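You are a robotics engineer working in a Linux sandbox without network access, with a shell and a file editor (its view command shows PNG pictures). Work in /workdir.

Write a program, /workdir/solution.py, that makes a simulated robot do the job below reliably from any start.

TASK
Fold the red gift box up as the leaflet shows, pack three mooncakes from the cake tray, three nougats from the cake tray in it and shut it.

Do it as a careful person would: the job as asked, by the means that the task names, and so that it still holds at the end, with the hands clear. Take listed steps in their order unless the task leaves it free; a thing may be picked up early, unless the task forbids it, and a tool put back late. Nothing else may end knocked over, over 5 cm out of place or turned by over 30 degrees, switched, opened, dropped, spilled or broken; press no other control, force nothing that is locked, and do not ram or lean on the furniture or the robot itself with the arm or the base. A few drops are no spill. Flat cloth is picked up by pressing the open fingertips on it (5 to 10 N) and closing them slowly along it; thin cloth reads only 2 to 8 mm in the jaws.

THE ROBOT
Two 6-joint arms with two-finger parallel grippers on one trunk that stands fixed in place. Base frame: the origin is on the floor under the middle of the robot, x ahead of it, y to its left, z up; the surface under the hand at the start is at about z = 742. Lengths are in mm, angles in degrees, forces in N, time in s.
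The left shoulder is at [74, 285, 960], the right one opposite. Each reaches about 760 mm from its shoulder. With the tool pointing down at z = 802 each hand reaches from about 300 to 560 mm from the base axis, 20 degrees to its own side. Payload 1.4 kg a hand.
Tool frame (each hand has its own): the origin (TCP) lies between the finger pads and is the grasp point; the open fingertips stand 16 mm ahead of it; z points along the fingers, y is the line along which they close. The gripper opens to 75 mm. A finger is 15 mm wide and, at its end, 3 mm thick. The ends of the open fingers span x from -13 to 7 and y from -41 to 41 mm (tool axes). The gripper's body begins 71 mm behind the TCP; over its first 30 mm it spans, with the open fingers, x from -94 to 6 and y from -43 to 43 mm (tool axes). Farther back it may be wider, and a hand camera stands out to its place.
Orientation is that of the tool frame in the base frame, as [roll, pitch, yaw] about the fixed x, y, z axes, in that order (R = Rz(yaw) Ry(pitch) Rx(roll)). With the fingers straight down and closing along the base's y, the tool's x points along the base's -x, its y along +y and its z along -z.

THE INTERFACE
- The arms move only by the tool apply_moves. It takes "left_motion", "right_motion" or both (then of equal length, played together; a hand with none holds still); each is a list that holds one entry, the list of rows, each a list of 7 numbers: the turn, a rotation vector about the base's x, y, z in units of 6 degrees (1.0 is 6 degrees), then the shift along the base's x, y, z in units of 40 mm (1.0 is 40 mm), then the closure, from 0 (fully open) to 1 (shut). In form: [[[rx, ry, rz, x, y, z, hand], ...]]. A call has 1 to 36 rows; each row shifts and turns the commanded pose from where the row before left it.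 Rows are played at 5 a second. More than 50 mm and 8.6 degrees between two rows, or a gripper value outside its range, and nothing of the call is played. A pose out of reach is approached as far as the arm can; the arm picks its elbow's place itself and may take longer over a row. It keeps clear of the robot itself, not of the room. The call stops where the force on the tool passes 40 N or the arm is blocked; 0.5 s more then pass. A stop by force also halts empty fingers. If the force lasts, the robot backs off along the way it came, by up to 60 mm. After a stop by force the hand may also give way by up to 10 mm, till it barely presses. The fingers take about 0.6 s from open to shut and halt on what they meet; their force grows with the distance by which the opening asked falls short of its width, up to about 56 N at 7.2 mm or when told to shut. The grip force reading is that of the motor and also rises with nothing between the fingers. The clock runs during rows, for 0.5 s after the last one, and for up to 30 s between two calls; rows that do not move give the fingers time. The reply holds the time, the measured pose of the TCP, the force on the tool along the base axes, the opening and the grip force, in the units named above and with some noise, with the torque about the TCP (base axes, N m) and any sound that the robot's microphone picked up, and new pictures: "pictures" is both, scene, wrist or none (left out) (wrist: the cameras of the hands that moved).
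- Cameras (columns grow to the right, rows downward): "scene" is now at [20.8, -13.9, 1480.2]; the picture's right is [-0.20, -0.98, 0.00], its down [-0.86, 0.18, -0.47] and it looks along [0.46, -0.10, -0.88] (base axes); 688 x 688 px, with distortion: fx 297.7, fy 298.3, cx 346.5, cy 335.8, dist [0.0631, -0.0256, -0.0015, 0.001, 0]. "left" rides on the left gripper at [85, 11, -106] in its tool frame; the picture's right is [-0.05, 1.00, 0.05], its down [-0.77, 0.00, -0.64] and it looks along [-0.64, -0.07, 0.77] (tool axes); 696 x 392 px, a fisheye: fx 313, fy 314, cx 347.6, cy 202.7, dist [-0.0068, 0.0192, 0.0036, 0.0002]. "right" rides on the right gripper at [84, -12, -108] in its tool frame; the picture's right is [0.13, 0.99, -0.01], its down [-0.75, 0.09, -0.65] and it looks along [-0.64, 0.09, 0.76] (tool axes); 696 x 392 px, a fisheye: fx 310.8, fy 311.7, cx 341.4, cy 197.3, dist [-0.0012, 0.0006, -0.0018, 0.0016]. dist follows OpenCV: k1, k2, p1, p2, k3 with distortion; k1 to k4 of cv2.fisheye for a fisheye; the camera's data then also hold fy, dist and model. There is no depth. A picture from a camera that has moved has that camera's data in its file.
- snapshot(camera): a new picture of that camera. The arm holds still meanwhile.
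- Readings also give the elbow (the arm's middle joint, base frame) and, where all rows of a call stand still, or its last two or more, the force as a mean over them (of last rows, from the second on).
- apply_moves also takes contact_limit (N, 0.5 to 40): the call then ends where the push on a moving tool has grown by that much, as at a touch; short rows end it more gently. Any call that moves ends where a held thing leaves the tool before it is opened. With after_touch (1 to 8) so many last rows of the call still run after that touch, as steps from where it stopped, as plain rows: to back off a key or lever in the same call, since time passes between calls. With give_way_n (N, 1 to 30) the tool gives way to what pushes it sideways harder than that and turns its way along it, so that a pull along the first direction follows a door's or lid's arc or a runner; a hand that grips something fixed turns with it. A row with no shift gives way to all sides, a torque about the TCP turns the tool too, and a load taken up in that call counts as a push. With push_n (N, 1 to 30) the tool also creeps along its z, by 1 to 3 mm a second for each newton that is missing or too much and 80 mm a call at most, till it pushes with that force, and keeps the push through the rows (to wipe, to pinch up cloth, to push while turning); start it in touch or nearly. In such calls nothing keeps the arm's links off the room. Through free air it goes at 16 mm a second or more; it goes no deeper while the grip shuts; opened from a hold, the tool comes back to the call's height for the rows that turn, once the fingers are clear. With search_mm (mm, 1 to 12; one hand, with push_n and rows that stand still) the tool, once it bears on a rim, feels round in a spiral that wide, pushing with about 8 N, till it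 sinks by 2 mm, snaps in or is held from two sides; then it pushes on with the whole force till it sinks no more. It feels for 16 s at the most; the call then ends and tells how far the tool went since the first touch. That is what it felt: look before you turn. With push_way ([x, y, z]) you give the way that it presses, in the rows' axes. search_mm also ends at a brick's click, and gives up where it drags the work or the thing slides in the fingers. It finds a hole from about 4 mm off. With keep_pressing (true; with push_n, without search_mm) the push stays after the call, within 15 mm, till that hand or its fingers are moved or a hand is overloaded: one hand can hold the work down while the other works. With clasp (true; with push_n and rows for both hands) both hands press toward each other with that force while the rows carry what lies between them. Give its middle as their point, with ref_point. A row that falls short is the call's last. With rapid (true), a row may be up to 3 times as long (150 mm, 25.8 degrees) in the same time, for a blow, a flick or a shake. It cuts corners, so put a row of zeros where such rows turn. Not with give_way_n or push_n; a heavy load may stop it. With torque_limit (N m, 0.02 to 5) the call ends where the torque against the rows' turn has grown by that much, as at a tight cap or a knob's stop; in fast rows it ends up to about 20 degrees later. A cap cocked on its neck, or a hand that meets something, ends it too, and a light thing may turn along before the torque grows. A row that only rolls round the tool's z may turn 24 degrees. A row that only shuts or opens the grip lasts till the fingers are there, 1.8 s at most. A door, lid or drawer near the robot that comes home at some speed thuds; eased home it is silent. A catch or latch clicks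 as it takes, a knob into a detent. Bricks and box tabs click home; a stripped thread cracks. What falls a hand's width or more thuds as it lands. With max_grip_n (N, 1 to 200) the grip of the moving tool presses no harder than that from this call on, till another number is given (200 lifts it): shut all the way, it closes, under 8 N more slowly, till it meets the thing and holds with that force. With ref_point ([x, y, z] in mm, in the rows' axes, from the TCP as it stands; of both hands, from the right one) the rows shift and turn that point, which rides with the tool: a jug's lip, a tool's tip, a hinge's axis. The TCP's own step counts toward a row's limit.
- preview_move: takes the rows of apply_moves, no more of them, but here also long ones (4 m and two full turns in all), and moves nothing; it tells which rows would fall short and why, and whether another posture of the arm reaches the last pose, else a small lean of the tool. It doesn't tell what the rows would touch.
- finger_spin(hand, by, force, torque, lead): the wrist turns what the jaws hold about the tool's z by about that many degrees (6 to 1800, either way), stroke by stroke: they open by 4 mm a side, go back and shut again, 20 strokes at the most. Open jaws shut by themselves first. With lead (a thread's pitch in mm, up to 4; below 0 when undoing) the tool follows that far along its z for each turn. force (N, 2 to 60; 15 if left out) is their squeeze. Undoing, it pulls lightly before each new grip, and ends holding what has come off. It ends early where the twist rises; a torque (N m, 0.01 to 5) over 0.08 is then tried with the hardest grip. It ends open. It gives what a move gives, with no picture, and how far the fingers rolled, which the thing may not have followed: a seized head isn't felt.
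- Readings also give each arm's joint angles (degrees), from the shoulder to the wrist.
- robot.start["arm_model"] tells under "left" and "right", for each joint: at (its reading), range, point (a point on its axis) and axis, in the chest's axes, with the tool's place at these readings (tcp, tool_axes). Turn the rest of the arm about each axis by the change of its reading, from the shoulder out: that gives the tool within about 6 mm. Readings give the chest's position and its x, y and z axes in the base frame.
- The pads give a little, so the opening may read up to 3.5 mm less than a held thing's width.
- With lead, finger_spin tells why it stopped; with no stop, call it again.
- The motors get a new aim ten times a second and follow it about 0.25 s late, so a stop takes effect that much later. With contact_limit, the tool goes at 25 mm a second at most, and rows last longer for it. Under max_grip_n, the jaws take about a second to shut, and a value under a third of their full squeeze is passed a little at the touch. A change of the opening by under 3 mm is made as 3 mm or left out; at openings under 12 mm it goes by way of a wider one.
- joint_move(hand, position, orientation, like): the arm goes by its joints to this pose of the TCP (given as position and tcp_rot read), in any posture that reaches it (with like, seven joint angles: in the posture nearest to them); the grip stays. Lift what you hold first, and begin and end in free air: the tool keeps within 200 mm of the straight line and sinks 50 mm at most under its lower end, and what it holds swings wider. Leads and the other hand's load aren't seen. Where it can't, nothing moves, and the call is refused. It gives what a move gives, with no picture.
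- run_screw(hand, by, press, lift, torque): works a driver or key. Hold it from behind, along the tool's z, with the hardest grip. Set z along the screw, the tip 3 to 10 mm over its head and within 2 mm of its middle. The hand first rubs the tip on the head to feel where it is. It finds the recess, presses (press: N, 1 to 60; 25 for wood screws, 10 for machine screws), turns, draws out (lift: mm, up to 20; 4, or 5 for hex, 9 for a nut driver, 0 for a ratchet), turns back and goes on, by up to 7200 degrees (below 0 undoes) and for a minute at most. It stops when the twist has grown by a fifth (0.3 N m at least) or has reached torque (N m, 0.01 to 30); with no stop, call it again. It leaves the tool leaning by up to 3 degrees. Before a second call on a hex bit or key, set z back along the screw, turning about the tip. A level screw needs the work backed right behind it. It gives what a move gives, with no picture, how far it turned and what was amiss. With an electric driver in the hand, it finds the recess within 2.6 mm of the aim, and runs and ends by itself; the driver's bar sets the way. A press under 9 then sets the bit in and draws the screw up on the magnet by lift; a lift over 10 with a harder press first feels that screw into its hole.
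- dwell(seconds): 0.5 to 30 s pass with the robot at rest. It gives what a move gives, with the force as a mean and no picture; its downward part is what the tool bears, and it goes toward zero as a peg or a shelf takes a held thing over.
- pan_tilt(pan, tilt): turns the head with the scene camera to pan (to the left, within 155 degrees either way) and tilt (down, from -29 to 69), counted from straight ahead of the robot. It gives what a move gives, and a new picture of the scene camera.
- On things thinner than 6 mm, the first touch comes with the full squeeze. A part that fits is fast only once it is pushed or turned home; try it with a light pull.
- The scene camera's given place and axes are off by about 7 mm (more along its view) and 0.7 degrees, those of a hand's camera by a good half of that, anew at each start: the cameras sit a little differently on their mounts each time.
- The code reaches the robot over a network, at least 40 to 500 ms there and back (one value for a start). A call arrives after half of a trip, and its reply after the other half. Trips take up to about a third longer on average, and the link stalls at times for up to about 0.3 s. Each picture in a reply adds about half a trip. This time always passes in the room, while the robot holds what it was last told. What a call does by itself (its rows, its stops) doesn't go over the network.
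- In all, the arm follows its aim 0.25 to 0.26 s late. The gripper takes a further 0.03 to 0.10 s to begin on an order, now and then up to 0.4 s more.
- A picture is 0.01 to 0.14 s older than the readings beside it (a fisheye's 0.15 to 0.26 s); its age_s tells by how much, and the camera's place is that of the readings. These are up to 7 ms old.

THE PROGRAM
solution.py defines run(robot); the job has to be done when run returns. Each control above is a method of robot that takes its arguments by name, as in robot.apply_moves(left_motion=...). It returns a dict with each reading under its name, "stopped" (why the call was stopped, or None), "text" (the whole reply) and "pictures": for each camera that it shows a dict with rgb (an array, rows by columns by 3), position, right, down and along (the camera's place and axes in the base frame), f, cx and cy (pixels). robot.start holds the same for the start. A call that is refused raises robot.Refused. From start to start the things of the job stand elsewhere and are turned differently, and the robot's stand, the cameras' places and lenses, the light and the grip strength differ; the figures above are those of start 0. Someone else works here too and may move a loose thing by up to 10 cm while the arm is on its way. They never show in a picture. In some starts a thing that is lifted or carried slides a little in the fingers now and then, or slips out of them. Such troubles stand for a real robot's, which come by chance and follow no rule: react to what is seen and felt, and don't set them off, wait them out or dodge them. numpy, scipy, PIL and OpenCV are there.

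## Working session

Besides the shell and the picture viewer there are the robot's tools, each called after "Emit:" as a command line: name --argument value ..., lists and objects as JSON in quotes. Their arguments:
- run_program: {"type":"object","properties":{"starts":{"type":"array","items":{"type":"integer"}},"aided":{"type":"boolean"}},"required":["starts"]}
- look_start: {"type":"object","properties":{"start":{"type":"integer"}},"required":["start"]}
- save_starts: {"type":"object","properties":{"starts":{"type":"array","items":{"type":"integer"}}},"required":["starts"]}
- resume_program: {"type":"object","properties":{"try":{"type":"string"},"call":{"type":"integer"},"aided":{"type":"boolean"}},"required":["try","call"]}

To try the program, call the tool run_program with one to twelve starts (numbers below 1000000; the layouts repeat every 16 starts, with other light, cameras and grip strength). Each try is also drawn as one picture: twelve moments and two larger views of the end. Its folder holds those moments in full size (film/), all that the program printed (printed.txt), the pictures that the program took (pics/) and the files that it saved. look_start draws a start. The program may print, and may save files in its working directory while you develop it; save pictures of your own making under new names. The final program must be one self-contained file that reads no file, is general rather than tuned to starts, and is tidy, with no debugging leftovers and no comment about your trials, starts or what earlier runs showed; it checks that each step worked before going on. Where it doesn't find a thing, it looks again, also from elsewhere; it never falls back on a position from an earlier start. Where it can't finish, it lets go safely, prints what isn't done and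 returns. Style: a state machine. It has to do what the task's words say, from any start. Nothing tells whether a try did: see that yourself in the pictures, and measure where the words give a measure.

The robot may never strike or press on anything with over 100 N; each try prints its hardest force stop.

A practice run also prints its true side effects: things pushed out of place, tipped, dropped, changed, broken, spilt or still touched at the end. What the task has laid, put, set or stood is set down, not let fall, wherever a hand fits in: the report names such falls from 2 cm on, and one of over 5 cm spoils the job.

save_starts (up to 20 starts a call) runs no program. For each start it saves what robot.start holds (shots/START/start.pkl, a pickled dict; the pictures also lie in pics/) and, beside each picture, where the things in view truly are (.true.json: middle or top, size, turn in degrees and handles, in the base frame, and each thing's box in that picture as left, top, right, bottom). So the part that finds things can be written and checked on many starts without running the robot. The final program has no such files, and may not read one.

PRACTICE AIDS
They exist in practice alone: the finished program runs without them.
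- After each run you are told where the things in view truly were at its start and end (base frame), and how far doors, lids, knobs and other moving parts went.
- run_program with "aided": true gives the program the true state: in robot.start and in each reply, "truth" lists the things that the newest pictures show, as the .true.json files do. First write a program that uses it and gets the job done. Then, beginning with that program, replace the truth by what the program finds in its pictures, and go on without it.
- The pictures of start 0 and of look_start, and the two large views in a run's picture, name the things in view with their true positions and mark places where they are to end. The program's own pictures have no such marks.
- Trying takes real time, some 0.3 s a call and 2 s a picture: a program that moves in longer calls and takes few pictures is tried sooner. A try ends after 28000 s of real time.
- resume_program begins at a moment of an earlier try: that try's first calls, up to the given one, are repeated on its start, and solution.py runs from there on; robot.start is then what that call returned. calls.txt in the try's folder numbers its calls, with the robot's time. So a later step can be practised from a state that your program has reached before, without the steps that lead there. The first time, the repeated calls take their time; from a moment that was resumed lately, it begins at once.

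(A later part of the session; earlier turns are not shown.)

```bash
cd /workdir && cat src/c_arms.py
```

```text
# ---------------------------------------------------------------- moving

OPEN = 75.0
Goal = namedtuple("Goal", "pose opening force", defaults=(None, np.zeros(3)))


class Trouble(Exception):
    """A step did not go as planned."""


def other(hand):
    return "right" if hand == "left" else "left"


def leaning(hand, point, degrees, toward=0):
    """The turn that tilts downward fingers away from their arm's foot, or `toward` degrees left of that."""
    return turn(heading(azimuth(hand, point) + toward - 90), degrees)


def within_reach(hand, pose):
    """The pose, with the fingers leaning outward as far as the arm needs."""
    for _ in range(15):
        posture = Posture(hand, pose)
        if posture.angles[2] > 30 and posture.angles[3] < 80:
            break
        pose = about(pose[:3, 3], posture.axes[1], -3) @ pose
    return pose


def raised(goal, height):
    return goal._replace(pose=shifted(goal.pose, height * Z))


class Arms:
    """Moves the hands to true poses, and leads the soft joints so that they give a wanted force."""

    def __init__(self, robot, belief):
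        self.robot, self.belief, self.reading = robot, belief, robot.start
        self.command = {hand: self.read(hand) for hand in HANDS}
        self.opening = {hand: self.width(hand) for hand in HANDS}

    def read(self, hand):
        rotation = Rotation.from_euler("xyz", self.reading[hand + "_tcp_rot"], degrees=True)
        return frame(rotation.as_matrix(), self.reading[hand + "_position"]) @ TIP

    def pose(self, hand):
        return self.belief.arm_error(hand, Posture(hand, self.read(hand))) @ self.read(hand)

    def tip(self, hand):
        return self.pose(hand)[:3, 3]

    def width(self, hand):
        return self.reading[hand + "_gripper_width"]

    def force(self, hand):
        return np.array(self.reading[hand + "_contact_force"])

    def aim(self, hand, goal):
        pose = goal.pose
        for _ in range(2):
            pose = np.linalg.inv(self.belief.arm_error(hand, Posture(hand, pose))) @ goal.pose
        return Posture(hand, pose).led(goal.force)

    def move(self, step=40.0, settle=0, options=(), **paths):
        """Take hands through lists of goals, `step` mm a row; tell why that was stopped, if it was."""
        track = {hand: [(self.command[hand], self.opening[hand])] for hand in paths}
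        for goals in zip(*paths.values()):
            legs = {hand: between(track[hand][-1][0], self.aim(hand, goal)) for hand, goal in zip(paths, goals)}
            count = int(max(max(length(spin) / 8, length(shift) / step) for spin, shift in legs.values())) + 1
            for (hand, (spin, shift)), goal in zip(legs.items(), goals):
                pose, opening = track[hand][-1]
                change = 0 if goal.opening is None else goal.opening - opening
                track[hand] += [(frame(turn(spin, share) @ pose[:3, :3], pose[:3, 3] + share * shift),
                                 opening + share * change) for share in np.arange(1, count + 1) / count]
        for points in track.values():
            points += points[-1:] * settle
        for first in range(0, len(points) - 1, 36):
            parts = {hand: points[first:first + 37] for hand, points in track.items()}
            motions = {hand + "_motion": [list(map(self.row, part, part[1:]))] for hand, part in parts.items()}
            self.reading = self.robot.apply_moves(**motions, **dict(options))
            short = {hand: int(row) for hand, row in re.findall(r"(\w+) hand out of reach.*?row (\d+)", self.reading["text"])}
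            for hand, part in parts.items():
                self.command[hand], self.opening[hand] = part[min(short.values(), default=-1) - (hand in short)]
            if self.reading["stopped"] and not short:
                self.command = {hand: self.read(hand) for hand in HANDS}
            if self.reading["stopped"] or short:
                raise Trouble(self.reading["stopped"] or "a hand fell short of its goal")

    @staticmethod
    def row(start, end):
        spin, shift = between(*(pose @ np.linalg.inv(TIP) for pose, _ in (start, end)))
        return np.r_[spin / 6, shift / 40, np.clip(1 - end[1] / OPEN, 0, 1)].tolist()

    def route(self, hand, goal, height):
        """Goals that take a hand up to a height, across, and down; it turns at the end that is on its own side."""
        start, end = (within_reach(hand, shifted(pose, Z * max(height - pose[2, 3], 0)))
                      for pose in (self.pose(hand), goal.pose))
        yaws = [bearing(posture.axes[1]) - 90 + HANDS[hand] * posture.angles[5]
                for posture in (Posture(hand, start), Posture(hand, end))]
        lean, shift = between(*(frame(turn(Z, -yaw) @ pose[:3, :3], pose[:3, 3]) for yaw, pose in zip(yaws, (start, end))))
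        goals = []
        for share in np.linspace(0, 1, 9):
            turned = np.clip(2 * share - (shift[1] * HANDS[hand] > 0), 0, 1)
            spin = turn(Z, np.interp(turned, (0, 1), yaws)) @ turn(lean, turned) @ turn(Z, -yaws[0])
            pose = within_reach(hand, frame(spin @ start[:3, :3], start[:3, 3] + share * shift))
            if 0 < share < 1:
                pose = shifted(pose, X * max(20 - deck_gap(Posture(hand, pose).balls(OPEN)), 0))
            goals.append(Goal(pose, np.interp(share, (0, 1), (self.opening[hand], goal.opening))))
        return goals + [goal]

    def travel(self, height, **goals):
        """Take hands over a height to their goals; one waits where it would come near the other."""
        routes = {hand: [Goal(self.pose(hand), self.opening[hand])] for hand in HANDS}
        for hand, goal in goals.items():
            routes[hand] += self.route(hand, goal, height)
        left, right = ([Posture(hand, goal.pose).balls(goal.opening) for goal in routes[hand]] for hand in HANDS)
        timings = {(0, 0): (25, [])}
        for i, j in list(np.ndindex(len(left), len(right)))[1:]:
            room, steps = max((timings[key] for key in ((i - 1, j - 1), (i - 1, j), (i, j - 1)) if key in timings),
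                              key=lambda timing: timing[0] - 0.5 * len(timing[1]))
            timings[i, j] = min(room, gap(left[i], right[j])), steps + [dict(left=i, right=j)]
        self.move(48, 1, **{hand: [routes[hand][step[hand]] for step in timings[i, j][1]] for hand in goals})
        for hand in goals:  # rows are relative, so in free air their sum is drawn toward the reading
            spin, shift = between(self.command[hand], self.read(hand))
            lost = length(spin) > 2.5 or length(shift) > 10
            self.command[hand] = self.read(hand) if lost else shifted(self.command[hand], 0.25 * shift)

    def touch(self, **goals):
        """Lower hands through their goals until they bear on something; tell how far above the goals that is."""
        self.move(8, **{hand: [Goal(shifted(goal.pose, 3 * Z))] for hand, goal in goals.items()})
        friction, heights = {hand: np.clip(self.force(hand)[2], 0, 6) for hand in goals}, {}
        for height in np.arange(1, -10, -1.5):
            self.move(**{hand: [Goal(shifted(goals[hand].pose, height * Z), None, -2 * Z)] for hand in goals.keys() - heights})
            for hand in goals.keys() - heights:
                if self.force(hand)[2] > friction[hand] + 4:
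                    heights[hand] = self.tip(hand)[2] - goals[hand].pose[2, 3]
            if len(heights) == len(goals):
                return heights
        raise Trouble("the fingertips found nothing to bear on")

    def wait(self, seconds):
        self.reading = self.robot.dwell(seconds=seconds)

    def view(self, camera):
        picture = self.robot.snapshot(camera=camera)["pictures"][camera]
        return View(camera, picture, {hand: Posture(hand, self.read(hand)) for hand in HANDS})
```

```bash
cd /workdir && cat src/d_job.py
```

```text
# ---------------------------------------------------------------- choosing how to work

HOLD = 20
PRISE = 12
Way = namedtuple("Way", "cost hand goals choice")
Hook = namedtuple("Hook", "along side lean pitch opening")
Stance = namedtuple("Stance", "spin lean toward")
LEANS = ((0, 0), (12, 0), (24, 0), (20, -60), (20, 60))
STANCES = [Stance(spin, *lean) for spin in (-95, -45, 0, 45, 95) for lean in LEANS]


def reachable(way, obstacles=None):
    """The way with a cost for its lack of room, and the balls that its arm sweeps; None if it is out of reach."""
    margins, balls, room = [], [], 99
    for goal in way.goals:
        posture = Posture(way.hand, goal.pose)
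        if posture.margin < 5:
            return None
        margins.append(posture.margin)
        balls.append(posture.balls(goal.opening))
        if obstacles is not None:
            room = min(room, gap(balls[-1], obstacles))
        if length(goal.force) > 2:  # the robot also judges the pose that is asked of it
            posture = Posture(way.hand, posture.led(goal.force))
            margins.append(posture.margin)
            balls.append(posture.balls(goal.opening)[8:])
    balls = np.concatenate(balls)
    room = min(room, deck_gap(balls) - 10)
    if room < 2 or min(margins) < 5:
        return None
    return way._replace(cost=way.cost + 1.5 * max(18 - min(margins), 0) + max(15 - room, 0)), balls


def cheapest(ways, count, obstacles=None):
    options = filter(None, (reachable(way, obstacles) for way in ways))
    return sorted(options, key=lambda option: option[0].cost)[:count]


def peg(hand, stance, point):
    """The pose of shut fingers that are used as a peg."""
    return frame(leaning(hand, point, stance.lean, stance.toward) @ attitude(azimuth(hand, point) + stance.spin), point)


def presses(hand, boxes, spots, load):
    """The ways to keep the shut fingertips on a spot of the box frame while the box takes these poses."""
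    ways = []
    for spot in spots:
        for stance in STANCES:
            goals = [Goal(peg(hand, stance, apply(box, (*spot, CARD / 2))), 0, -load * Z) for box in boxes]
            stretch = max(60 - Posture(hand, goals[0].pose).angles[2], 0)  # a stretched arm misreads forces
            ways.append(Way(0.3 * stance.lean + 0.02 * abs(stance.spin) + 0.02 * load * stretch, hand, goals, (spot, stance)))
    return ways


def pair_up(strokes, box, spots, obstacles):
    """The best stroke of one hand together with the best way for the other to hold the card down."""
    pairs = []
    for hand in HANDS:
        options = cheapest([way for way in strokes if way.hand == hand], 30)
        holds = cheapest(presses(other(hand), [box], spots, HOLD), 999, obstacles) if options else []
        for stroke, swept in options:
            goal = stroke.goals[1]
            for hold, balls in holds:
                lever = np.cross(goal.pose[:3, 3] - hold.goals[0].pose[:3, 3], goal.force)[2]
                room = gap(swept, balls)
                if room > 20:
                    pairs.append((stroke.cost + hold.cost + 0.08 * abs(lever) + max(45 - room, 0), stroke, hold))
    if not pairs:
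        raise Trouble("the hands have no room to work together")
    return min(pairs, key=lambda pair: pair[0])[1:]


def on_panel(crease, hook, angle, overlap=0.0, effort=1.0):
    """The goal of open fingers whose outer pad raises a panel by its cut edge, and then pushes it over."""
    lean = np.interp(angle, (50, 110), (hook.lean, 0))
    opening = np.interp(angle, (45, 100), (hook.opening, 25))
    edge = crease.middle + hook.along * crease.axis + crease.depth * crease.radial(angle) - CARD / 2 * crease.onward(angle)
    point = edge - overlap * crease.radial(max(angle, 90 - lean)) + opening / 2 * crease.onward(90 - lean)
    force = crease.push(angle, crease.depth - 8) - np.interp(angle, (15, 35, 65), (6, 4, 0)) * crease.radial(angle)
    rotation = turn(crease.axis, -lean) @ attitude(bearing(crease.axis * hook.side), hook.pitch)
    return Goal(frame(rotation, point), opening, effort * force)


def prising(crease, hook, angle):
    push = np.interp(angle, (2, 12), (7, PRISE))
    return on_panel(crease, hook, angle)._replace(force=np.interp(angle, (0, 12), (-1, 2)) * Z - push * crease.flat)


def beside_panel(crease, hook, angle=0.0, overlap=0.0):
    goal = on_panel(crease, hook, angle, overlap, 0)
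    return goal._replace(pose=shifted(goal.pose, 5 * crease.flat))


def on_ear(crease, rotation, angle, room=0):
    """The goal of shut fingers that turn an ear in; they first push on its end, which does not tip the side over."""
    radius, behind, thrust = (np.interp(angle, (0, 20, 45, 90, 135), table)
                              for table in ((65, 64, 60, 42, 42), (0, 2, 6, 7, 11), (2, 4, 2.5, 0, 0)))
    point = (crease.middle + 14 * crease.axis * np.sign(crease.axis[2])
             + (radius + room) * crease.radial(angle) - behind * crease.onward(angle))
    force = crease.push(angle, radius) - thrust * crease.radial(angle)
    return Goal(frame(rotation, point) @ frame(origin=(5, 0, 16)), 0, force * (room == 0))


def on_roll(crease, along, rotation, wall, knee, opening, effort=1.0):
    """The goal of fingers that roll the front up: the inner one pushes the inner wall over, the outer one backs the wall."""
    angle = wall + knee
    root = crease.middle + along * crease.axis + 53.1 * crease.radial(wall) + 6.8 * crease.radial(wall + knee / 2)
    point = root + 49.6 * crease.radial(angle) - 12 * crease.radial(max(angle, 90)) - CARD / 2 * crease.onward(angle)
    point += (np.interp(angle, (90, 170, 200), (5, 3, 0)) + opening / 2) * crease.flat
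    force = np.interp(angle, (200, 270), (4.3, 1)) * crease.onward(np.clip(angle, 80, 180))
    return Goal(frame(rotation, point), opening, effort * force)


# ---------------------------------------------------------------- the job

class Job:
    def __init__(self, robot):
        self.belief = Belief()
        self.arms = Arms(robot, self.belief)

    @property
    def table(self):
        return self.belief.box[2, 3] - CARD / 2

    @property
    def headroom(self):
        return standing(self.belief.poses())[:, 2].max(initial=self.table + 40) + 25

    def stand_back(self):
        goals = {}
        for hand, place in (("left", (270, 430)), ("right", (270, -200))):
            place = np.r_[place, self.table + 170]
            aim = bearing(apply(self.belief.box, (0, 50, 0)) - place)
            goals[hand] = Goal(within_reach(hand, frame(attitude(np.clip(aim, -60, 70)), place)), OPEN)
        self.arms.travel(self.headroom, **goals)

    def survey(self, *folds):
        """Look where the box is and how far these creases are bent."""
        self.stand_back()
        self.views = [self.arms.view(camera) for camera in ("scene", *HANDS)]
        self.belief.expect_box(self.belief.box, 5)
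        for name in folds:
            self.belief.find_fold(self.views, name, np.arange(0, 130, 4.0))
            say("   scan", name, self.belief.angles[name])
        self.belief.update(self.views)

    def find_blank(self):
        arms, belief = self.arms, self.belief
        belief.mean[2] = TABLE_HEIGHT
        arms.travel(960, left=Goal(frame(attitude(60, 15), (200, 560, 980)), OPEN),
                    right=Goal(frame(attitude(-40, 15), (250, -500, 980)), OPEN))
        view = arms.view("scene")
        pose, share = view.flat_blank()
        belief.expect_box(pose, 0)
        belief.update([view])
        for hand in HANDS:
            for reach, spin, height in ((300, 0, 190), (400, -70, 110), (400, 70, 110), (430, 0, 70)):
                foot = np.array([60, 300 * HANDS[hand], self.table + height])
                aim = bearing(belief.box[:3, 3] - foot)
                place = foot + min(length(belief.box[:3, 3] - foot), reach + 80) * heading(aim) - 60 * heading(aim + spin)
                arms.travel(0, **{hand: Goal(within_reach(hand, frame(attitude(aim + spin), place)), OPEN)})
                view = arms.view(hand)
                if hand in belief.mount or belief.find_mount(view):
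                    belief.update([view])
            self.stand_back()

    def slide(self, target, spots):
        """Drag the card over the table: with one fingertip, or with two far apart to turn it."""
        arms, start = self.arms, self.belief.box
        spin, shift = between(start, target)
        boxes = [frame(turn(spin, share) @ start[:3, :3], start[:3, 3] + share * shift) for share in np.linspace(0, 1, 4)]
        obstacles = standing(self.belief.poses())
        options = {hand: cheapest(presses(hand, boxes, spots, 7), 999) for hand in HANDS}
        if length(spin) < 1:
            teams = [(way.cost + length(np.subtract(way.choice[0], (0, 60))), [way]) for hand in HANDS for way, _ in options[hand]]
        else:
            teams = [(left.cost + right.cost - 0.2 * length(np.subtract(left.choice[0], right.choice[0])), [left, right])
                     for left, swept in options["left"] for right, balls in options["right"]
                     if length(np.subtract(left.choice[0], right.choice[0])) > 190 and gap(swept, balls) > 15]
        team = min(teams, key=lambda team: team[0])[1]
        say("   slide", [(way.hand, way.choice) for way in team])
        arms.travel(self.headroom, **{way.hand: Goal(shifted(way.goals[0].pose, 15 * Z), 0) for way in team})
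        paths, heights = {}, arms.touch(**{way.hand: way.goals[0] for way in team})
        for way in team:
            poses = [raised(goal, heights[way.hand]).pose for goal in way.goals]
            pulls = [3 * unit(after[:3, 3] - before[:3, 3]) for before, after in zip(poses[:1] + poses, poses)]
            paths[way.hand] = [Goal(pose, 0, pull - 7 * Z) for pose, pull in zip(poses, pulls)]
        arms.move(12, **paths)
        arms.move(12, **{hand: [path[-1]._replace(pose=shifted(path[-1].pose, (path[-1].pose[:3, 3] - arms.tip(hand)) * (1, 1, 0)))]
                         for hand, path in paths.items()})
        ends = {hand: arms.pose(hand) for hand in paths}
        arms.move(12, **{hand: [Goal(end), Goal(shifted(end, 20 * Z))] for hand, end in ends.items()})
        self.belief.expect_box(target, 10)
        self.survey()

    def team_up(self, strokes, spots, *states):
        """Choose a stroke, hold the card down with one hand and bring the other over the stroke's start."""
        obstacles = np.concatenate([standing(self.belief.poses(state)) for state in ({}, *states)])
        stroke, self.hold = pair_up(strokes, self.belief.box, spots, obstacles)
        say("   plan", stroke.hand, [round(float(c)) for c in stroke.choice if np.ndim(c) == 0], "%.0f" % stroke.cost, "hold", self.hold.choice[0], self.hold.choice[1][:], "%.0f" % self.hold.cost)
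        self.actor, holder, press = stroke.hand, self.hold.hand, self.hold.goals[0]
        self.arms.travel(self.headroom, **{way.hand: Goal(shifted(way.goals[0].pose, 15 * Z), way.goals[0].opening)
                                           for way in (stroke, self.hold)})
        self.hold.goals[0] = raised(press, self.arms.touch(**{holder: press})[holder])
        self.arms.move(5, **{holder: self.hold.goals})
        return stroke

    def stroke(self, goals, step=8, settle=0):
        """Move the working hand while the holding hand takes up its push."""
        spot = self.hold.goals[0].pose
        braces = [Goal(spot, 0, -HOLD * Z - goal.force * (0.55, 0.55, 0)) for goal in goals]
        self.arms.move(step, settle, **{self.actor: goals, self.hold.hand: braces})
        return self.arms.tip(self.actor)

    def let_go(self):
        spot = self.arms.pose(self.hold.hand)
        self.arms.move(10, **{self.hold.hand: [Goal(spot), Goal(shifted(spot, 15 * Z))]})

    def prise(self, crease, hook):
        """Press a pad against the cut edge of a flat panel, and lift that by friction until it stays ajar."""
        height = self.arms.touch(**{self.actor: beside_panel(crease, hook)})[self.actor]
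        goals = [raised(prising(crease, hook, angle), height) for angle in np.r_[-1:7, 8:16:2, 16:41:4]]
        for part in (goals[:8], goals[8:]):
            if (part[-1].pose[:3, 3] - self.stroke(part, 45)) @ crease.flat > 30:
                raise Trouble("the fingertip slipped off the card's edge")
        self.stroke([on_panel(crease, hook, 36, 0, 0), beside_panel(crease, hook, 25)], 20)

    def raise_flat(self, crease, path, spots, *states):
        """Prise a panel off the table, then take it deeper on the pad and push it along a path."""
        hooks = [Hook(along, side, lean, pitch, opening) for along in crease.span * np.linspace(-0.38, 0.38, 5) for side in (1, -1)
                 for pitch in (-10, 0, 12) for lean, opening in ((10, 40), (6, 72))]
        ways = [Way(0.1 * abs(hook.along) + hook.lean + 0.8 * abs(hook.pitch), hand,
                    [beside_panel(crease, hook), prising(crease, hook, 40)] + path(hook)[:0:-4], hook)
                for hand in HANDS for hook in hooks]
        hook = self.team_up(ways, spots, *states).choice
        self.prise(crease, hook)
        self.stroke([beside_panel(crease, hook, 10, 8)])
        for goal in path(hook):
            self.stroke([goal], 12)
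        self.arms.wait(8)
        back = [goal._replace(force=np.zeros(3)) for goal in path(hook)[-2:-8:-1]]
        self.stroke(back + [raised(back[-1], 25)], 12)
        self.let_go()

    def fold_flat_panel(self, name, spots, target):
        crease = Crease(self.belief.poses(), name)
        self.raise_flat(crease, lambda hook: [on_panel(crease, hook, angle, 9) for angle in np.linspace(12, target, 13)],
                        spots, {name: 90}, {name: target})
        self.belief.expect_fold(name, 0.58 * target)
        self.survey(name)

    def raise_front(self):
        crease = Crease(self.belief.poses(), "inner wall")
        crease.middle, crease.depth, crease.span = crease.middle - 3.4 * crease.flat, 53, 70

        def path(hook):
            goals = []
            for wall, knee in ((0, 12), (8, 20), (18, 28), (28, 35), (38, 42), (48, 48), (58, 54), (68, 60), (77, 66), (85, 74), (90, 85), (90, 100)):
                goal = on_panel(crease, hook, wall + knee, min(9 + wall / 10, 12), 0.7)
                goals.append(goal._replace(pose=shifted(goal.pose, 56.5 * (crease.radial(wall) - crease.flat))))
            return goals

        self.raise_flat(crease, path, FLOOR_SPOTS, {"front wall": 90, "inner wall": 90})
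        for name, angle in (("front wall", 52), ("wall top", 34), ("inner wall", 18)):
            self.belief.expect_fold(name, angle)
        self.survey("front wall")

    def fold_ear(self, name, target=138):
        crease, start = Crease(self.belief.poses(), name), self.belief.angles[name]
        ways = []
        for hand, (lean, toward), slant in product(HANDS, LEANS, (60, 85, 240, 265)):
            rotation = leaning(hand, crease.middle, lean, toward) @ attitude(bearing(crease.radial(slant)))
            goals = [on_ear(crease, rotation, start, 9)] + [on_ear(crease, rotation, angle) for angle in (20, 70, target)]
            ways.append(Way(0.5 * lean, hand, goals, rotation))
        rotation = self.team_up(ways, FLOOR_SPOTS, {name: 90}, {name: target}).choice
        for angles in np.linspace(start, target, 15).reshape(3, -1):
            self.stroke([on_ear(crease, rotation, angle) for angle in angles], 12)
        self.arms.wait(6)
        self.stroke([raised(on_ear(crease, rotation, target - 25, 1), height) for height in (0, 45)], 15)
        self.belief.expect_fold(name, 0.58 * target)
        self.let_go()
        self.survey(name)

    def roll_front(self):
        crease, angles = Crease(self.belief.poses(), "front wall"), self.belief.angles
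        stages = [(angles["front wall"], angles["wall top"] + angles["inner wall"], 62), (68, 62, 62), (82, 75, 62),
                  (88, 90, 62), (90, 105, 62), (90, 125, 46), (90, 145, 35), (90, 160, 24), (90, 170, 16), (90, 180, 7)]
        ways = []
        for hand, along, side, pitch in product(HANDS, (-25, 0, 25), (1, -1), (-10, 0, 12)):
            rotation = attitude(bearing(side * crease.axis), pitch)
            first = on_roll(crease, along, rotation, *stages[0], 0)
            goals = [first._replace(pose=shifted(first.pose, 10 * crease.flat))] + [on_roll(crease, along, rotation, *stage) for stage in stages[1::2]]
            ways.append(Way(0.2 * abs(along) + abs(pitch), hand, goals, (along, rotation)))
        way = self.team_up(ways, FLOOR_SPOTS, {"front wall": 90, "inner wall": 90})
        self.stroke(way.goals[:1])
        for stage in stages:
            self.stroke([on_roll(crease, *way.choice, *stage)], 10, 1)
            self.arms.view(self.actor)
        end = on_roll(crease, *way.choice, *stages[-1], 0)._replace(opening=25)
        self.stroke([end, end, raised(end, 55)], 20)
        for name in ("front wall", "wall top", "inner wall"):
            self.belief.expect_fold(name, 90)
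        self.let_go()
        self.survey("front wall", "left side", "right side")


FLOOR_SPOTS = [(x, y) for x in (-75, -50, -25, 0, 25, 50, 75) for y in (-65, -32, 0, 32, 65)]
```

```bash
cd /workdir && cat src/b_sight.py; cat dev/harness.py dev/b.py dev/e3.py dev/l.sh dev/p.py dev/fake.py
```

```text
# ---------------------------------------------------------------- seeing

TABLE_HEIGHT = 742.0


def table_grid(height, step, x_range=(100, 900), y_range=(-700, 900)):
    x, y = np.meshgrid(np.arange(*x_range, step), np.arange(*y_range, step), indexing="ij")
    return np.stack([x, y, np.full(x.shape, height)], -1)


def disc(radius):
    return cv2.getStructuringElement(cv2.MORPH_ELLIPSE, (2 * radius + 1,) * 2)


def sample(image, pixels):
    pixels = np.clip(pixels, -9, 9999).astype(np.float32)
    return cv2.remap(image, pixels[..., 0], pixels[..., 1], cv2.INTER_LINEAR)


class View:
    """One picture, with the postures in which the arms were read."""

    def __init__(self, camera, picture, postures):
        self.camera, self.picture, self.postures = camera, picture, postures
        axes = Rotation.from_matrix(np.column_stack([picture[key] for key in ("right", "down", "along")]))
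        self.pose = self.given = frame(axes.as_matrix(), picture["position"])
        self.rgb = cv2.GaussianBlur(np.asarray(picture["rgb"], np.float32), (0, 0), 0.7)
        red, green = self.rgb[..., 0], self.rgb[..., 1]
        self.redness = (red - green) / (red + green + 30)
        dark = ((self.rgb.max(2) < 100) & (red - green < 22)).astype(np.uint8)
        hidden = cv2.dilate(cv2.erode(dark, disc(2 if camera == "scene" else 4)), disc(4 if camera == "scene" else 8))
        if camera == "scene":
            for posture in postures.values():
                for point in np.concatenate([np.linspace(*posture.points[i:i + 2], 12) for i in (1, 2)]):
                    radius = 55 * picture["f"] / ((point - self.pose[:3, 3]) @ self.pose[:3, 2])
                    centre = np.clip(self.project(point + 25 * Z), -999, 1999)
                    cv2.circle(hidden, centre.astype(int).tolist(), int(abs(radius)), 1, -1)
        self.clear = 1 - hidden.astype(np.float32)

    def project(self, points):
        x, y, z = np.moveaxis((points - self.pose[:3, 3]) @ self.pose[:3, :3], -1, 0)
        lens = self.picture
        k = lens["dist"]
        if lens["model"] == "fisheye":
            radius = np.hypot(x, y) + 1e-9
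            angle = np.minimum(np.arctan2(radius, z), 1.6)
            scale = angle * np.polyval([*k[::-1], 1], angle ** 2) / radius
            u, v = x * scale, y * scale
        else:
            x, y = x / z, y / z
            square = np.minimum(x * x + y * y, 3)
            scale = np.polyval([k[4], k[1], k[0], 1], square)
            u = x * scale + 2 * k[2] * x * y + k[3] * (square + 2 * x * x)
            v = y * scale + 2 * k[3] * x * y + k[2] * (square + 2 * y * y)
        return np.stack([lens["cx"] + lens["f"] * u, lens["cy"] + lens["fy"] * v], -1)

    def fingertip(self, tip, root):
        """The pixel of the dark fingertip that is expected at `tip`."""
        tip, root = self.project(np.array([tip, root]))
        grid = tip + np.stack(np.meshgrid(*[np.arange(-80, 80, 0.4)] * 2), -1)
        dark = (sample(self.rgb, grid).max(2) < 95).astype(np.uint8)
        labels = cv2.connectedComponents(cv2.morphologyEx(dark, cv2.MORPH_OPEN, disc(3)))[1]
        pixels = grid[labels == np.bincount(labels[(length(grid - root) < 15) & (labels > 0)], minlength=1).argmax()]
        ahead = pixels @ unit(tip - root)
        return pixels[ahead > ahead.max() - 1.5].mean(0) + 0.7 * unit(tip - root)

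    def flat_blank(self):
        """The pose of the flat blank, and the share of it that is seen."""
        grid = table_grid(TABLE_HEIGHT, 4)
        red = (sample(self.redness, self.project(grid)) > 0.17).astype(np.float32)
        matches = []
        for yaw in range(-180, 180, 3):
            stencil = np.zeros((201, 201), np.float32)
            for panel in PANELS.values():
                corners = (panel.corners @ turn(Z, yaw).T)[:, 1::-1] / 4 + 100
                cv2.fillConvexPoly(stencil, corners.round().astype(np.int32), 1)
            share = cv2.filter2D(red, -1, stencil / stencil.sum(), borderType=cv2.BORDER_CONSTANT)
            matches.append((frame(turn(Z, yaw), grid.reshape(-1, 3)[share.argmax()]), share.max()))
        return max(matches, key=lambda match: match[1])

    def cover(self, poses, names):
        """The pixels that these panels cover."""
        mask = np.zeros(self.redness.shape, np.uint8)
        for name in names:
            outline = self.project(apply(poses[name], MARK_PLACE[MARK_PANEL == list(PANELS).index(name)]))
            cv2.fillPoly(mask, [outline.round().astype(np.int32)], 1)
        return mask

    def edges(self, poses, marks=slice(None)):
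        """Those marks at which red should end in this picture: panel, point, pixel, direction and scale."""
        stack = np.array(list(poses.values()))
        panel, eye = MARK_PANEL[marks], self.pose[:3, 3]
        rotation = stack[panel, :3, :3]
        points = np.einsum("nij,nj->ni", rotation, MARK_PLACE[marks]) + stack[panel, :3, 3]
        outward, face = np.einsum("nij,nj->ni", rotation, MARK_NORMAL[marks]), rotation[:, :, 2]
        sight = unit(eye - points)
        facing = (face * sight).sum(1)
        points = points + face * np.sign(facing)[:, None] * CARD / 2
        pixels, along, beyond = self.project(np.array([points, points + np.cross(face, outward), points + outward]))
        across = unit(along - pixels)[:, ::-1] * (1, -1)
        across *= np.sign((across * (beyond - pixels)).sum(1))[:, None]
        scale = self.picture["f"] / length(eye - points)
        covered, backed = np.zeros((2, len(points)), bool)
        for index, (pose, (starts, _, normals)) in enumerate(zip(stack, BORDERS)):
            origin = (eye - pose[:3, 3]) @ pose[:3, :3]
            rays = np.array([points - eye, points + 4 * outward - eye]) @ pose[:3, :3]
            share = -origin[2] / (rays[..., 2] + 1e-9)
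            outside = ((origin + share[..., None] * rays) @ normals.T - (starts * normals).sum(1)).max(2)
            met = (share > 0) & (panel != index)
            covered |= met[0] & (outside[0] < 3) & (share[0] < 1)
            backed |= met[1] & (outside[1] < 1)
        cut_shows = MARK_CUT[marks] & ((outward * sight).sum(1) * CARD * scale > 0.7) & (points[:, 2] > stack[0, 2, 3] + 8)
        keep = ~covered & (~backed | cut_shows) & (abs(facing) > 0.12) & (sample(self.clear, pixels[None])[0] > 0.99)
        return panel[keep], points[keep], pixels[keep], across[keep], scale[keep]

    def steps(self, pixels, across, offsets):
        """How sharply red ends at each offset from each pixel."""
        line = pixels[:, None] + offsets[..., None] * across[:, None]
        before, after = line - 1.2 * across[:, None], line + 1.2 * across[:, None]
        inside = sample(self.redness, before)
        return (inside - sample(self.redness, after)) * (inside > 0.12) * (sample(self.clear, after) > 0.99)


class Belief:
    """A Kalman filter over the box's pose and creases and over the errors of arms and cameras."""

    SPREAD = {
        "box": [30, 30, 10, 5],
        "folds": [0.2] * len(FOLDS),
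        "scene": [5, 5, 9, 0.7, 0.7, 0.7],
        **{hand: [1.0, 1.0, 1.0, 2.5, 2.5, 2.5] for hand in HANDS},
        **{hand + " sag": [0.01, 0.1, 0.1, 0.7, 0.7, 0.01] for hand in HANDS},
        **{hand + " camera": [0.4, 0.4, 0.4, 0.4, 0.4, 0.4] for hand in HANDS},
    }
    PLAY = np.array([0.15, 0.1, 0.1, 0.4, 0.4, 0.4])

    def __init__(self):
        ends = np.cumsum([len(spread) for spread in self.SPREAD.values()])
        self.slot = {key: np.arange(end - len(self.SPREAD[key]), end) for key, end in zip(self.SPREAD, ends)}
        self.mean = np.zeros(ends[-1])
        self.covariance = np.diag(np.concatenate(list(self.SPREAD.values())) ** 2.0)
        self.mount = {}

    @property
    def box(self):
        *origin, yaw = self.mean[self.slot["box"]]
        return frame(turn(Z, yaw), origin)

    @property
    def angles(self):
        return dict(zip(FOLDS, self.mean[self.slot["folds"]]))

    def poses(self, angles=()):
        return panel_poses(self.box, {**self.angles, **dict(angles)})

    def expect_box(self, pose, spread):
        slot = self.slot["box"][[0, 1, 3]]
        self.mean[slot] = *pose[:2, 3], bearing(pose[:, 0])
        self.covariance[slot, slot] += (spread * np.array([1, 1, 0.4])) ** 2

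    def expect_fold(self, name, angle, spread=6):
        index = self.slot["folds"][FOLDS.index(name)]
        self.mean[index] = angle
        self.covariance[index, :] = self.covariance[:, index] = 0
        self.covariance[index, index] = spread ** 2

    def arm_error(self, hand, posture, play=0):
        """The motion from where a hand is read to where it is."""
        sag = self.mean[self.slot[hand + " sag"]] * posture.weight()
        return posture.displacement(self.mean[self.slot[hand]] + sag + play)

    def find_mount(self, view):
        """Find how a hand camera sits from its open fingertips; tell whether they were seen."""
        hand = view.postures[view.camera].pose
        tips, roots = np.array([[(2, y, -1.8) for y in (-38.7, 38.7)], [(-3, y, -30) for y in (-41, 41)]])
        seen = [view.fingertip(*apply(hand, pair)) for pair in zip(tips, roots)]
        fit = least_squares(lambda shift: (view.project(apply(hand, tips - shift)) - seen).ravel(), np.zeros(3))
        if length(fit.x) < 20 and abs(fit.fun).max() < 1.5:
            self.mount[view.camera] = fit.x
        return view.camera in self.mount

    def place(self, view, play=0):
        """Put a view's camera where it is believed to be."""
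        if view.camera == "scene":
            error, anchor = self.mean[self.slot["scene"]], view.given
            view.anchor = view.pose = anchor @ frame(turn(error[3:], 1), error[:3])
        else:
            error, posture = self.mean[self.slot[view.camera + " camera"]], view.postures[view.camera]
            view.anchor = self.arm_error(view.camera, posture, play) @ posture.pose
            mount = frame(turn(error[3:], 1), error[:3] + self.mount[view.camera])
            view.pose = view.anchor @ mount @ np.linalg.inv(posture.pose) @ view.given
        return view

    def find_fold(self, views, name, angles):
        """Set a crease to that of the angles at which the box's outline fits the pictures best."""
        moving = [other for other in PANELS if carried_by(name, other)]
        trials = [self.poses({name: angle}) for angle in angles]
        scores = -1.5 * abs(angles - self.angles[name])
        for view in map(self.place, views):
            free = 1 - cv2.dilate(view.cover(trials[0], set(PANELS) - set(moving)), disc(2))
            votes = np.clip((view.redness - 0.14) * 15, -1, 1) * view.clear * free
            pixel = length(apply(trials[0][name], PANELS[name].hinge) - view.pose[:3, 3]) / view.picture["f"]
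            scores += [(votes * view.cover(poses, moving)).sum() * pixel ** 2 for poses in trials]
        self.scores = scores
        self.expect_fold(name, angles[scores.argmax()])

    def sensitivity(self, view, poses, edges):
        """How far each edge moves in a picture with each number of the state, and with the joints' play."""
        panel, points, pixels, across, _ = edges
        shift = ((view.project(points + 0.1 * np.eye(3)[:, None]) - pixels) * across).sum(2).T * 10

        def turning(centres, axes):
            return np.radians(np.cross(points, shift) @ axes.T + shift @ np.cross(centres, axes).T)

        rows, play = np.zeros((len(points), len(self.mean))), np.zeros((len(points), 6))
        rows[:, self.slot["box"]] = np.c_[shift, turning(self.box[:3, 3], Z[None])]
        hinges = np.array([apply(poses[name], PANELS[name].hinge) for name in FOLDS])
        axes = np.array([poses[name][:3, :3] @ np.cross(PANELS[name].outward, Z) for name in FOLDS])
        rows[:, self.slot["folds"]] = turning(hinges, axes) * CARRIES[panel]
        camera = -np.c_[shift @ view.anchor[:3, :3], turning(view.anchor[:3, 3], view.anchor[:3, :3].T)]
        if view.camera == "scene":
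            rows[:, self.slot["scene"]] = camera
        else:
            posture = view.postures[view.camera]
            play = -turning(posture.points, posture.axes)
            rows[:, self.slot[view.camera]] = play
            rows[:, self.slot[view.camera + " sag"]] = play * posture.weight()
            rows[:, self.slot[view.camera + " camera"]] = camera
        return rows, play

    def update(self, views):
        """Fit the model's edges to pictures, searching ever more narrowly."""
        size = len(self.mean)
        prior = np.r_[self.mean, np.zeros(6 * len(views))]
        spread = np.diag(np.r_[np.zeros(size), np.tile(self.PLAY ** 2, len(views))])
        spread[:size, :size] = self.covariance
        state, stiffness = prior.copy(), np.linalg.inv(spread)
        for width in (2.5, 1.8, 1.2, 0.8, 0.5, 0.3, 0.15, 0, 0):
            poses = self.poses()
            information, pull = stiffness.copy(), stiffness @ (prior - state)
            for number, view in enumerate(views):
                own = slice(size + 6 * number, size + 6 * number + 6)
                edges = self.place(view, state[own]).edges(poses)
                _, _, pixels, across, scale = edges
                view.agreement = 0
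                if len(pixels) < 10:
                    continue
                rows = np.zeros((len(pixels), len(state)))
                rows[:, :size], rows[:, own] = self.sensitivity(view, poses, edges)
                reach = np.clip(width * np.sqrt(((rows @ spread) * rows).sum(1)), 2 + scale, 60)
                shares = np.linspace(-1, 1, 81)
                steps = view.steps(pixels, across, reach[:, None] * shares)
                best = (steps / (1 + shares ** 2)).argmax(1)
                found = (steps.max(1) > 0.05) & (abs(shares[best]) < 1)
                miss = reach * shares[best]
                weight = found / (1 + (3 * shares[best]) ** 2) / (4 + 4 * scale ** 2 + reach ** 2 / 4)
                information += (rows.T * weight) @ rows
                pull += rows.T @ (weight * miss)
                view.agreement = found.mean()
            state += np.linalg.solve(information, pull)
            self.mean = state[:size].copy()
        self.covariance = np.linalg.inv(information)[:size, :size]
        self.play = state[size:]



# ================= dev harness
import pickle, base64, traceback, zlib
np.set_printoptions(precision=1, suppress=True, linewidth=170)
LOG = open('log.txt', 'w')
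def say(*a): print(*a, file=LOG, flush=True)
def ab(n): return {'lid': 'lid'}.get(n, ''.join(w[0] for w in n.split()))
class Spy:
    def __init__(s, r, n): s.r = r; s.n = n; s.start = r.start; s.Refused = r.Refused; s.log = []; s.T = {}; s.said = {}; s.job = None; s.last = r.start; s.truth(r.start)
    def truth(s, r):
        o = ''
        for t in r.get('truth') or []:
            n = t['name'].replace('red gift box ', ''); s.T[n] = t
            v = round(t['now']) if 'now' in t else (*map(int, t['centre']), int(t['yaw']), t['tilt']) if n == 'red gift box' else 0
            if v != s.said.get(n, 0): s.said[n] = v; o += ' %s=%s' % (ab(n), v)
        return o
    def __getattr__(s, name):
        def call(**k):
            r = getattr(s.r, name)(**k); s.n += 1
            if name == 'preview_move': return r
            s.last = {**s.last, **r}
            o = ''
            f = lambda v: ' '.join('%.0f' % x for x in v)
            for h in HANDS:
                if h + '_motion' in k and s.job:
                    A = s.job.arms; A.reading = r
                    o += ' %s[%s] F(%s) w%.0f' % (h[0], ' '.join('%.1f' % x for x in apply(np.linalg.inv(s.job.belief.box), A.tip(h))), f(r[h + '_contact_force']), r[h + '_gripper_width'])
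            for l in r['text'].split('\n'):
                if not l.startswith(('time_s', 'left_', 'right_', 'chest', 'head pan', 'left joints allow', 'right joints allow', 'taken')): o += ' !' + l[:260]
            o += s.truth(r)
            if o: say('#%d' % s.n + o)
            s.log.append(dict(n=s.n, name=name, args=k, r={**s.last, 'pictures': r.get('pictures')}, T=dict(s.T)))
            return r
        return call
    def state(s):
        j = s.job
        return pickle.dumps((s.n, j.belief.__dict__, j.arms.command, j.arms.opening, {k: v for k, v in j.__dict__.items() if k not in ('arms', 'belief', 'robot', 'views', 'hold')}))
    def mark(s, tag):
        say('== %s @%d t=%.0f' % (tag, s.n, s.last['time_s'])); open('cp%d.pkl' % s.n, 'wb').write(s.state())
_update = Belief.update
def _upd(self, views):
    before = pickle.dumps(self.__dict__); _update(self, views)
    SPY.log[-1].setdefault('fits', []).append((before, pickle.dumps(self.__dict__), [v.camera for v in views]))
    A = self.angles; T = SPY.T
    say('   fit', ' '.join('%s%.2f' % (v.camera[0], v.agreement) for v in views), self.mean[:4],
        ' '.join('%s=%.0f' % (ab(n), A[n]) + ('(%.0f)' % T[n]['now'] if n in T and abs(T[n]['now'] - A[n]) > 3 else '') for n in FOLDS
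                 if abs(A[n] - SAID.get(n, 0)) > 2 or (n in T and abs(T[n]['now'] - A[n]) > 6)))
    SAID.update(A)
SAID = {}
Belief.update = _upd
def run(robot):
    global SPY
    st = pickle.loads(zlib.decompress(base64.b64decode(STATE))) if STATE else None
    SPY = Spy(robot, st[0] if st else 0); j = SPY.job = Job(SPY)
    if st: j.belief.__dict__.update(st[1]); j.arms.command, j.arms.opening = st[2:4]; j.__dict__.update(st[4])
    try: main(j)
    except Exception: say("".join(traceback.format_exc().splitlines(1)[-1:])[:300]+" ".join(f"{f.name}:{f.lineno}" for f in traceback.extract_tb(__import__("sys").exc_info()[2])))
    finally:
        SPY.mark('end')
        for e in SPY.log:
            e['r'] = dict(e['r'], pictures={c: dict(p, rgb=cv2.imencode('.jpg', np.asarray(p['rgb']), [1, 96, cv2.IMWRITE_JPEG_SAMPLING_FACTOR, cv2.IMWRITE_JPEG_SAMPLING_FACTOR_444])[1]) for c, p in (e['r']['pictures'] or {}).items()})
        pickle.dump(SPY.log, open('out2.pkl', 'wb'))
# b.py exp [run call] : sources + harness + experiment -> solution.py ;  b.py final : sources only
import sys,glob,base64,zlib
s=''.join(open(f).read() for f in sorted(glob.glob('/workdir/src/*.py')))
if sys.argv[1]!='final':
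    st=''
    if len(sys.argv)>2:
        d=sorted(glob.glob(f'/workdir/runs/{int(sys.argv[2]):03d}_*'))[0]; st=base64.b64encode(zlib.compress(open(f'{d}/cp{sys.argv[3]}.pkl','rb').read())).decode()
    s+=open('/workdir/dev/harness.py').read()+f'STATE={st!r}\n'+open(f'/workdir/dev/{sys.argv[1]}.py').read()
compile(s,'s','exec'); open('/workdir/solution.py','w').write(s)
def to(j,x,y): j.slide(frame(j.belief.box[:3,:3],(x,y,j.belief.box[2,3])),[(0,40)])
def main(j):
    j.raise_front(); 
    for n in ('front wall','wall top','inner wall'): j.belief.expect_fold(n,SPY.T[n]['now'] or j.belief.angles[n])
    SPY.mark('fw')
    j.roll_front()
#!/bin/bash
cut -c1-${2:-230} $(ls -d /workdir/runs/$(printf %03d $1)_* | head -1)/log.txt
# p.py run call[-call][:cams] ... [-s scale] [-o overlay] [-z zoom on tips]
exec(open('/workdir/dev/t.py').read())
def load2(n):
    L=pickle.load(open(sorted(glob.glob(f'/workdir/runs/{int(n):03d}_*'))[0]+'/out2.pkl','rb'))
    for e in L:
        for p in e['r']['pictures'].values(): p['rgb']=cv2.imdecode(p['rgb'],1)
    return L
def belief(b):
    B=Belief(); B.__dict__.update(pickle.loads(b)); return B
if __name__=='__main__' and len(sys.argv)>2:
    a=sys.argv[1:]; sc=.7; ov='-o' in a; zo='-z' in a; a=[x for x in a if x not in('-o','-z')]
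    if '-s' in a: k=a.index('-s'); sc=float(a[k+1]); a=a[:k]
    L=load2(a[0]); ims=[];lab=[]
    for s in a[1:]:
        i,_,c=s.partition(':'); lo,_,hi=i.partition('-'); lo=int(lo); hi=int(hi or lo)
        for k,e in enumerate(L):
            if lo<=e['n']<=hi:
                F=[x['fits'][-1][1] for x in L[k:]+L[k::-1] if 'fits' in x]
                for v in views_of(e['r']):
                    if c and v.camera[0] not in c: continue
                    if ov: im=overlay(belief(F[0]),v,sc,True)
                    else:
                        im=v.picture['rgb']
                        if v.camera=='scene':
                            t=e['T'].get('red gift box'); u=v.project(np.array(t['centre'] if t else [400,100,742])+[20,60,20]); w=int(v.picture['f']*.5); im=cv2.resize(cv2.getRectSubPix(im,(2*w,2*int(w*392/696)),tuple(u)),(696,392),interpolation=cv2.INTER_CUBIC)
                        elif zo: im=cv2.resize(cv2.getRectSubPix(im,(174,98),tuple(v.project(v.postures[v.camera].pose[:3,3])))[::-1,::-1],(696,392),interpolation=cv2.INTER_CUBIC)
                        else: im=im[::-1,::-1]
                        im=cv2.resize(im,None,fx=sc,fy=sc,interpolation=cv2.INTER_AREA if sc<1 else cv2.INTER_CUBIC)
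                    ims.append(im); lab.append('%d %s'%(e['n'],v.camera[0]))
    sheet(ims,min(len(ims),max(1,int(2.1/sc))),labels=lab)
# kinematic dry run of solution.py with no pictures: catches exceptions and planning failures
import sys,os,pickle,time; os.chdir('/workdir/tmp')
exec(compile(open('/workdir/solution.py').read(),'/workdir/solution.py','exec'))
class Fake:
    Refused=KeyError
    def __init__(s):
        s.start=pickle.load(open('/workdir/shots/0/start.pkl','rb')); s.r=dict(s.start,text='')
        if STATE:
            st=pickle.loads(zlib.decompress(base64.b64decode(STATE)))
            for h in HANDS:
                T=st[2][h]@np.linalg.inv(TIP); s.r[h+'_position']=T[:3,3]; s.r[h+'_tcp_rot']=Rotation.from_matrix(T[:3,:3]).as_euler('xyz',degrees=True)
            s.start=dict(s.r)
    def apply_moves(s,**k):
        for h in HANDS:
            for row in k.get(h+'_motion',[[]])[0]:
                row=np.array(row); assert length(row[:3])*6<8.6 and length(row[3:6])*40<50
                s.r[h+'_position']=s.r[h+'_position']+row[3:6]*40; s.r[h+'_gripper_width']=75*(1-row[6])
                R=Rotation.from_rotvec(row[:3]*6,degrees=True)*Rotation.from_euler('xyz',s.r[h+'_tcp_rot'],degrees=True); s.r[h+'_tcp_rot']=R.as_euler('xyz',degrees=True)
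                P=Posture(h,frame(R.as_matrix(),s.r[h+'_position'])@TIP)
                if P.margin<-1: say('UNREACH',h,P.pose[:3,3],P.angles)
        return dict(s.r,pictures=None)
    def dwell(s,**k): return dict(s.r,pictures=None)
    def snapshot(s,camera): return dict(text='',pictures={camera:s.start['pictures'][camera]})
Belief.update=lambda s,v:[setattr(x,'agreement',1) for x in v]
Arms.force=lambda s,h:np.array([0,0,19.])
_aim=Arms.aim
Arms.aim=lambda s,h,g:_aim(s,h,g._replace(force=np.zeros(3)))
Belief.find_fold=lambda *a:0
Belief.find_mount=lambda s,v:s.mount.setdefault(v.camera,np.zeros(3)) is not None
import collections
_i=Spy.__init__
def _j(s,*a): _i(s,*a); s.T=collections.defaultdict(lambda:dict(now=0,centre=[0,0,0]))
Spy.__init__=_j
t=time.time(); run(Fake()); print('cpu',time.time()-t)
print(''.join(l for l in open('log.txt') if not l.startswith('#'))[-2500:])
```

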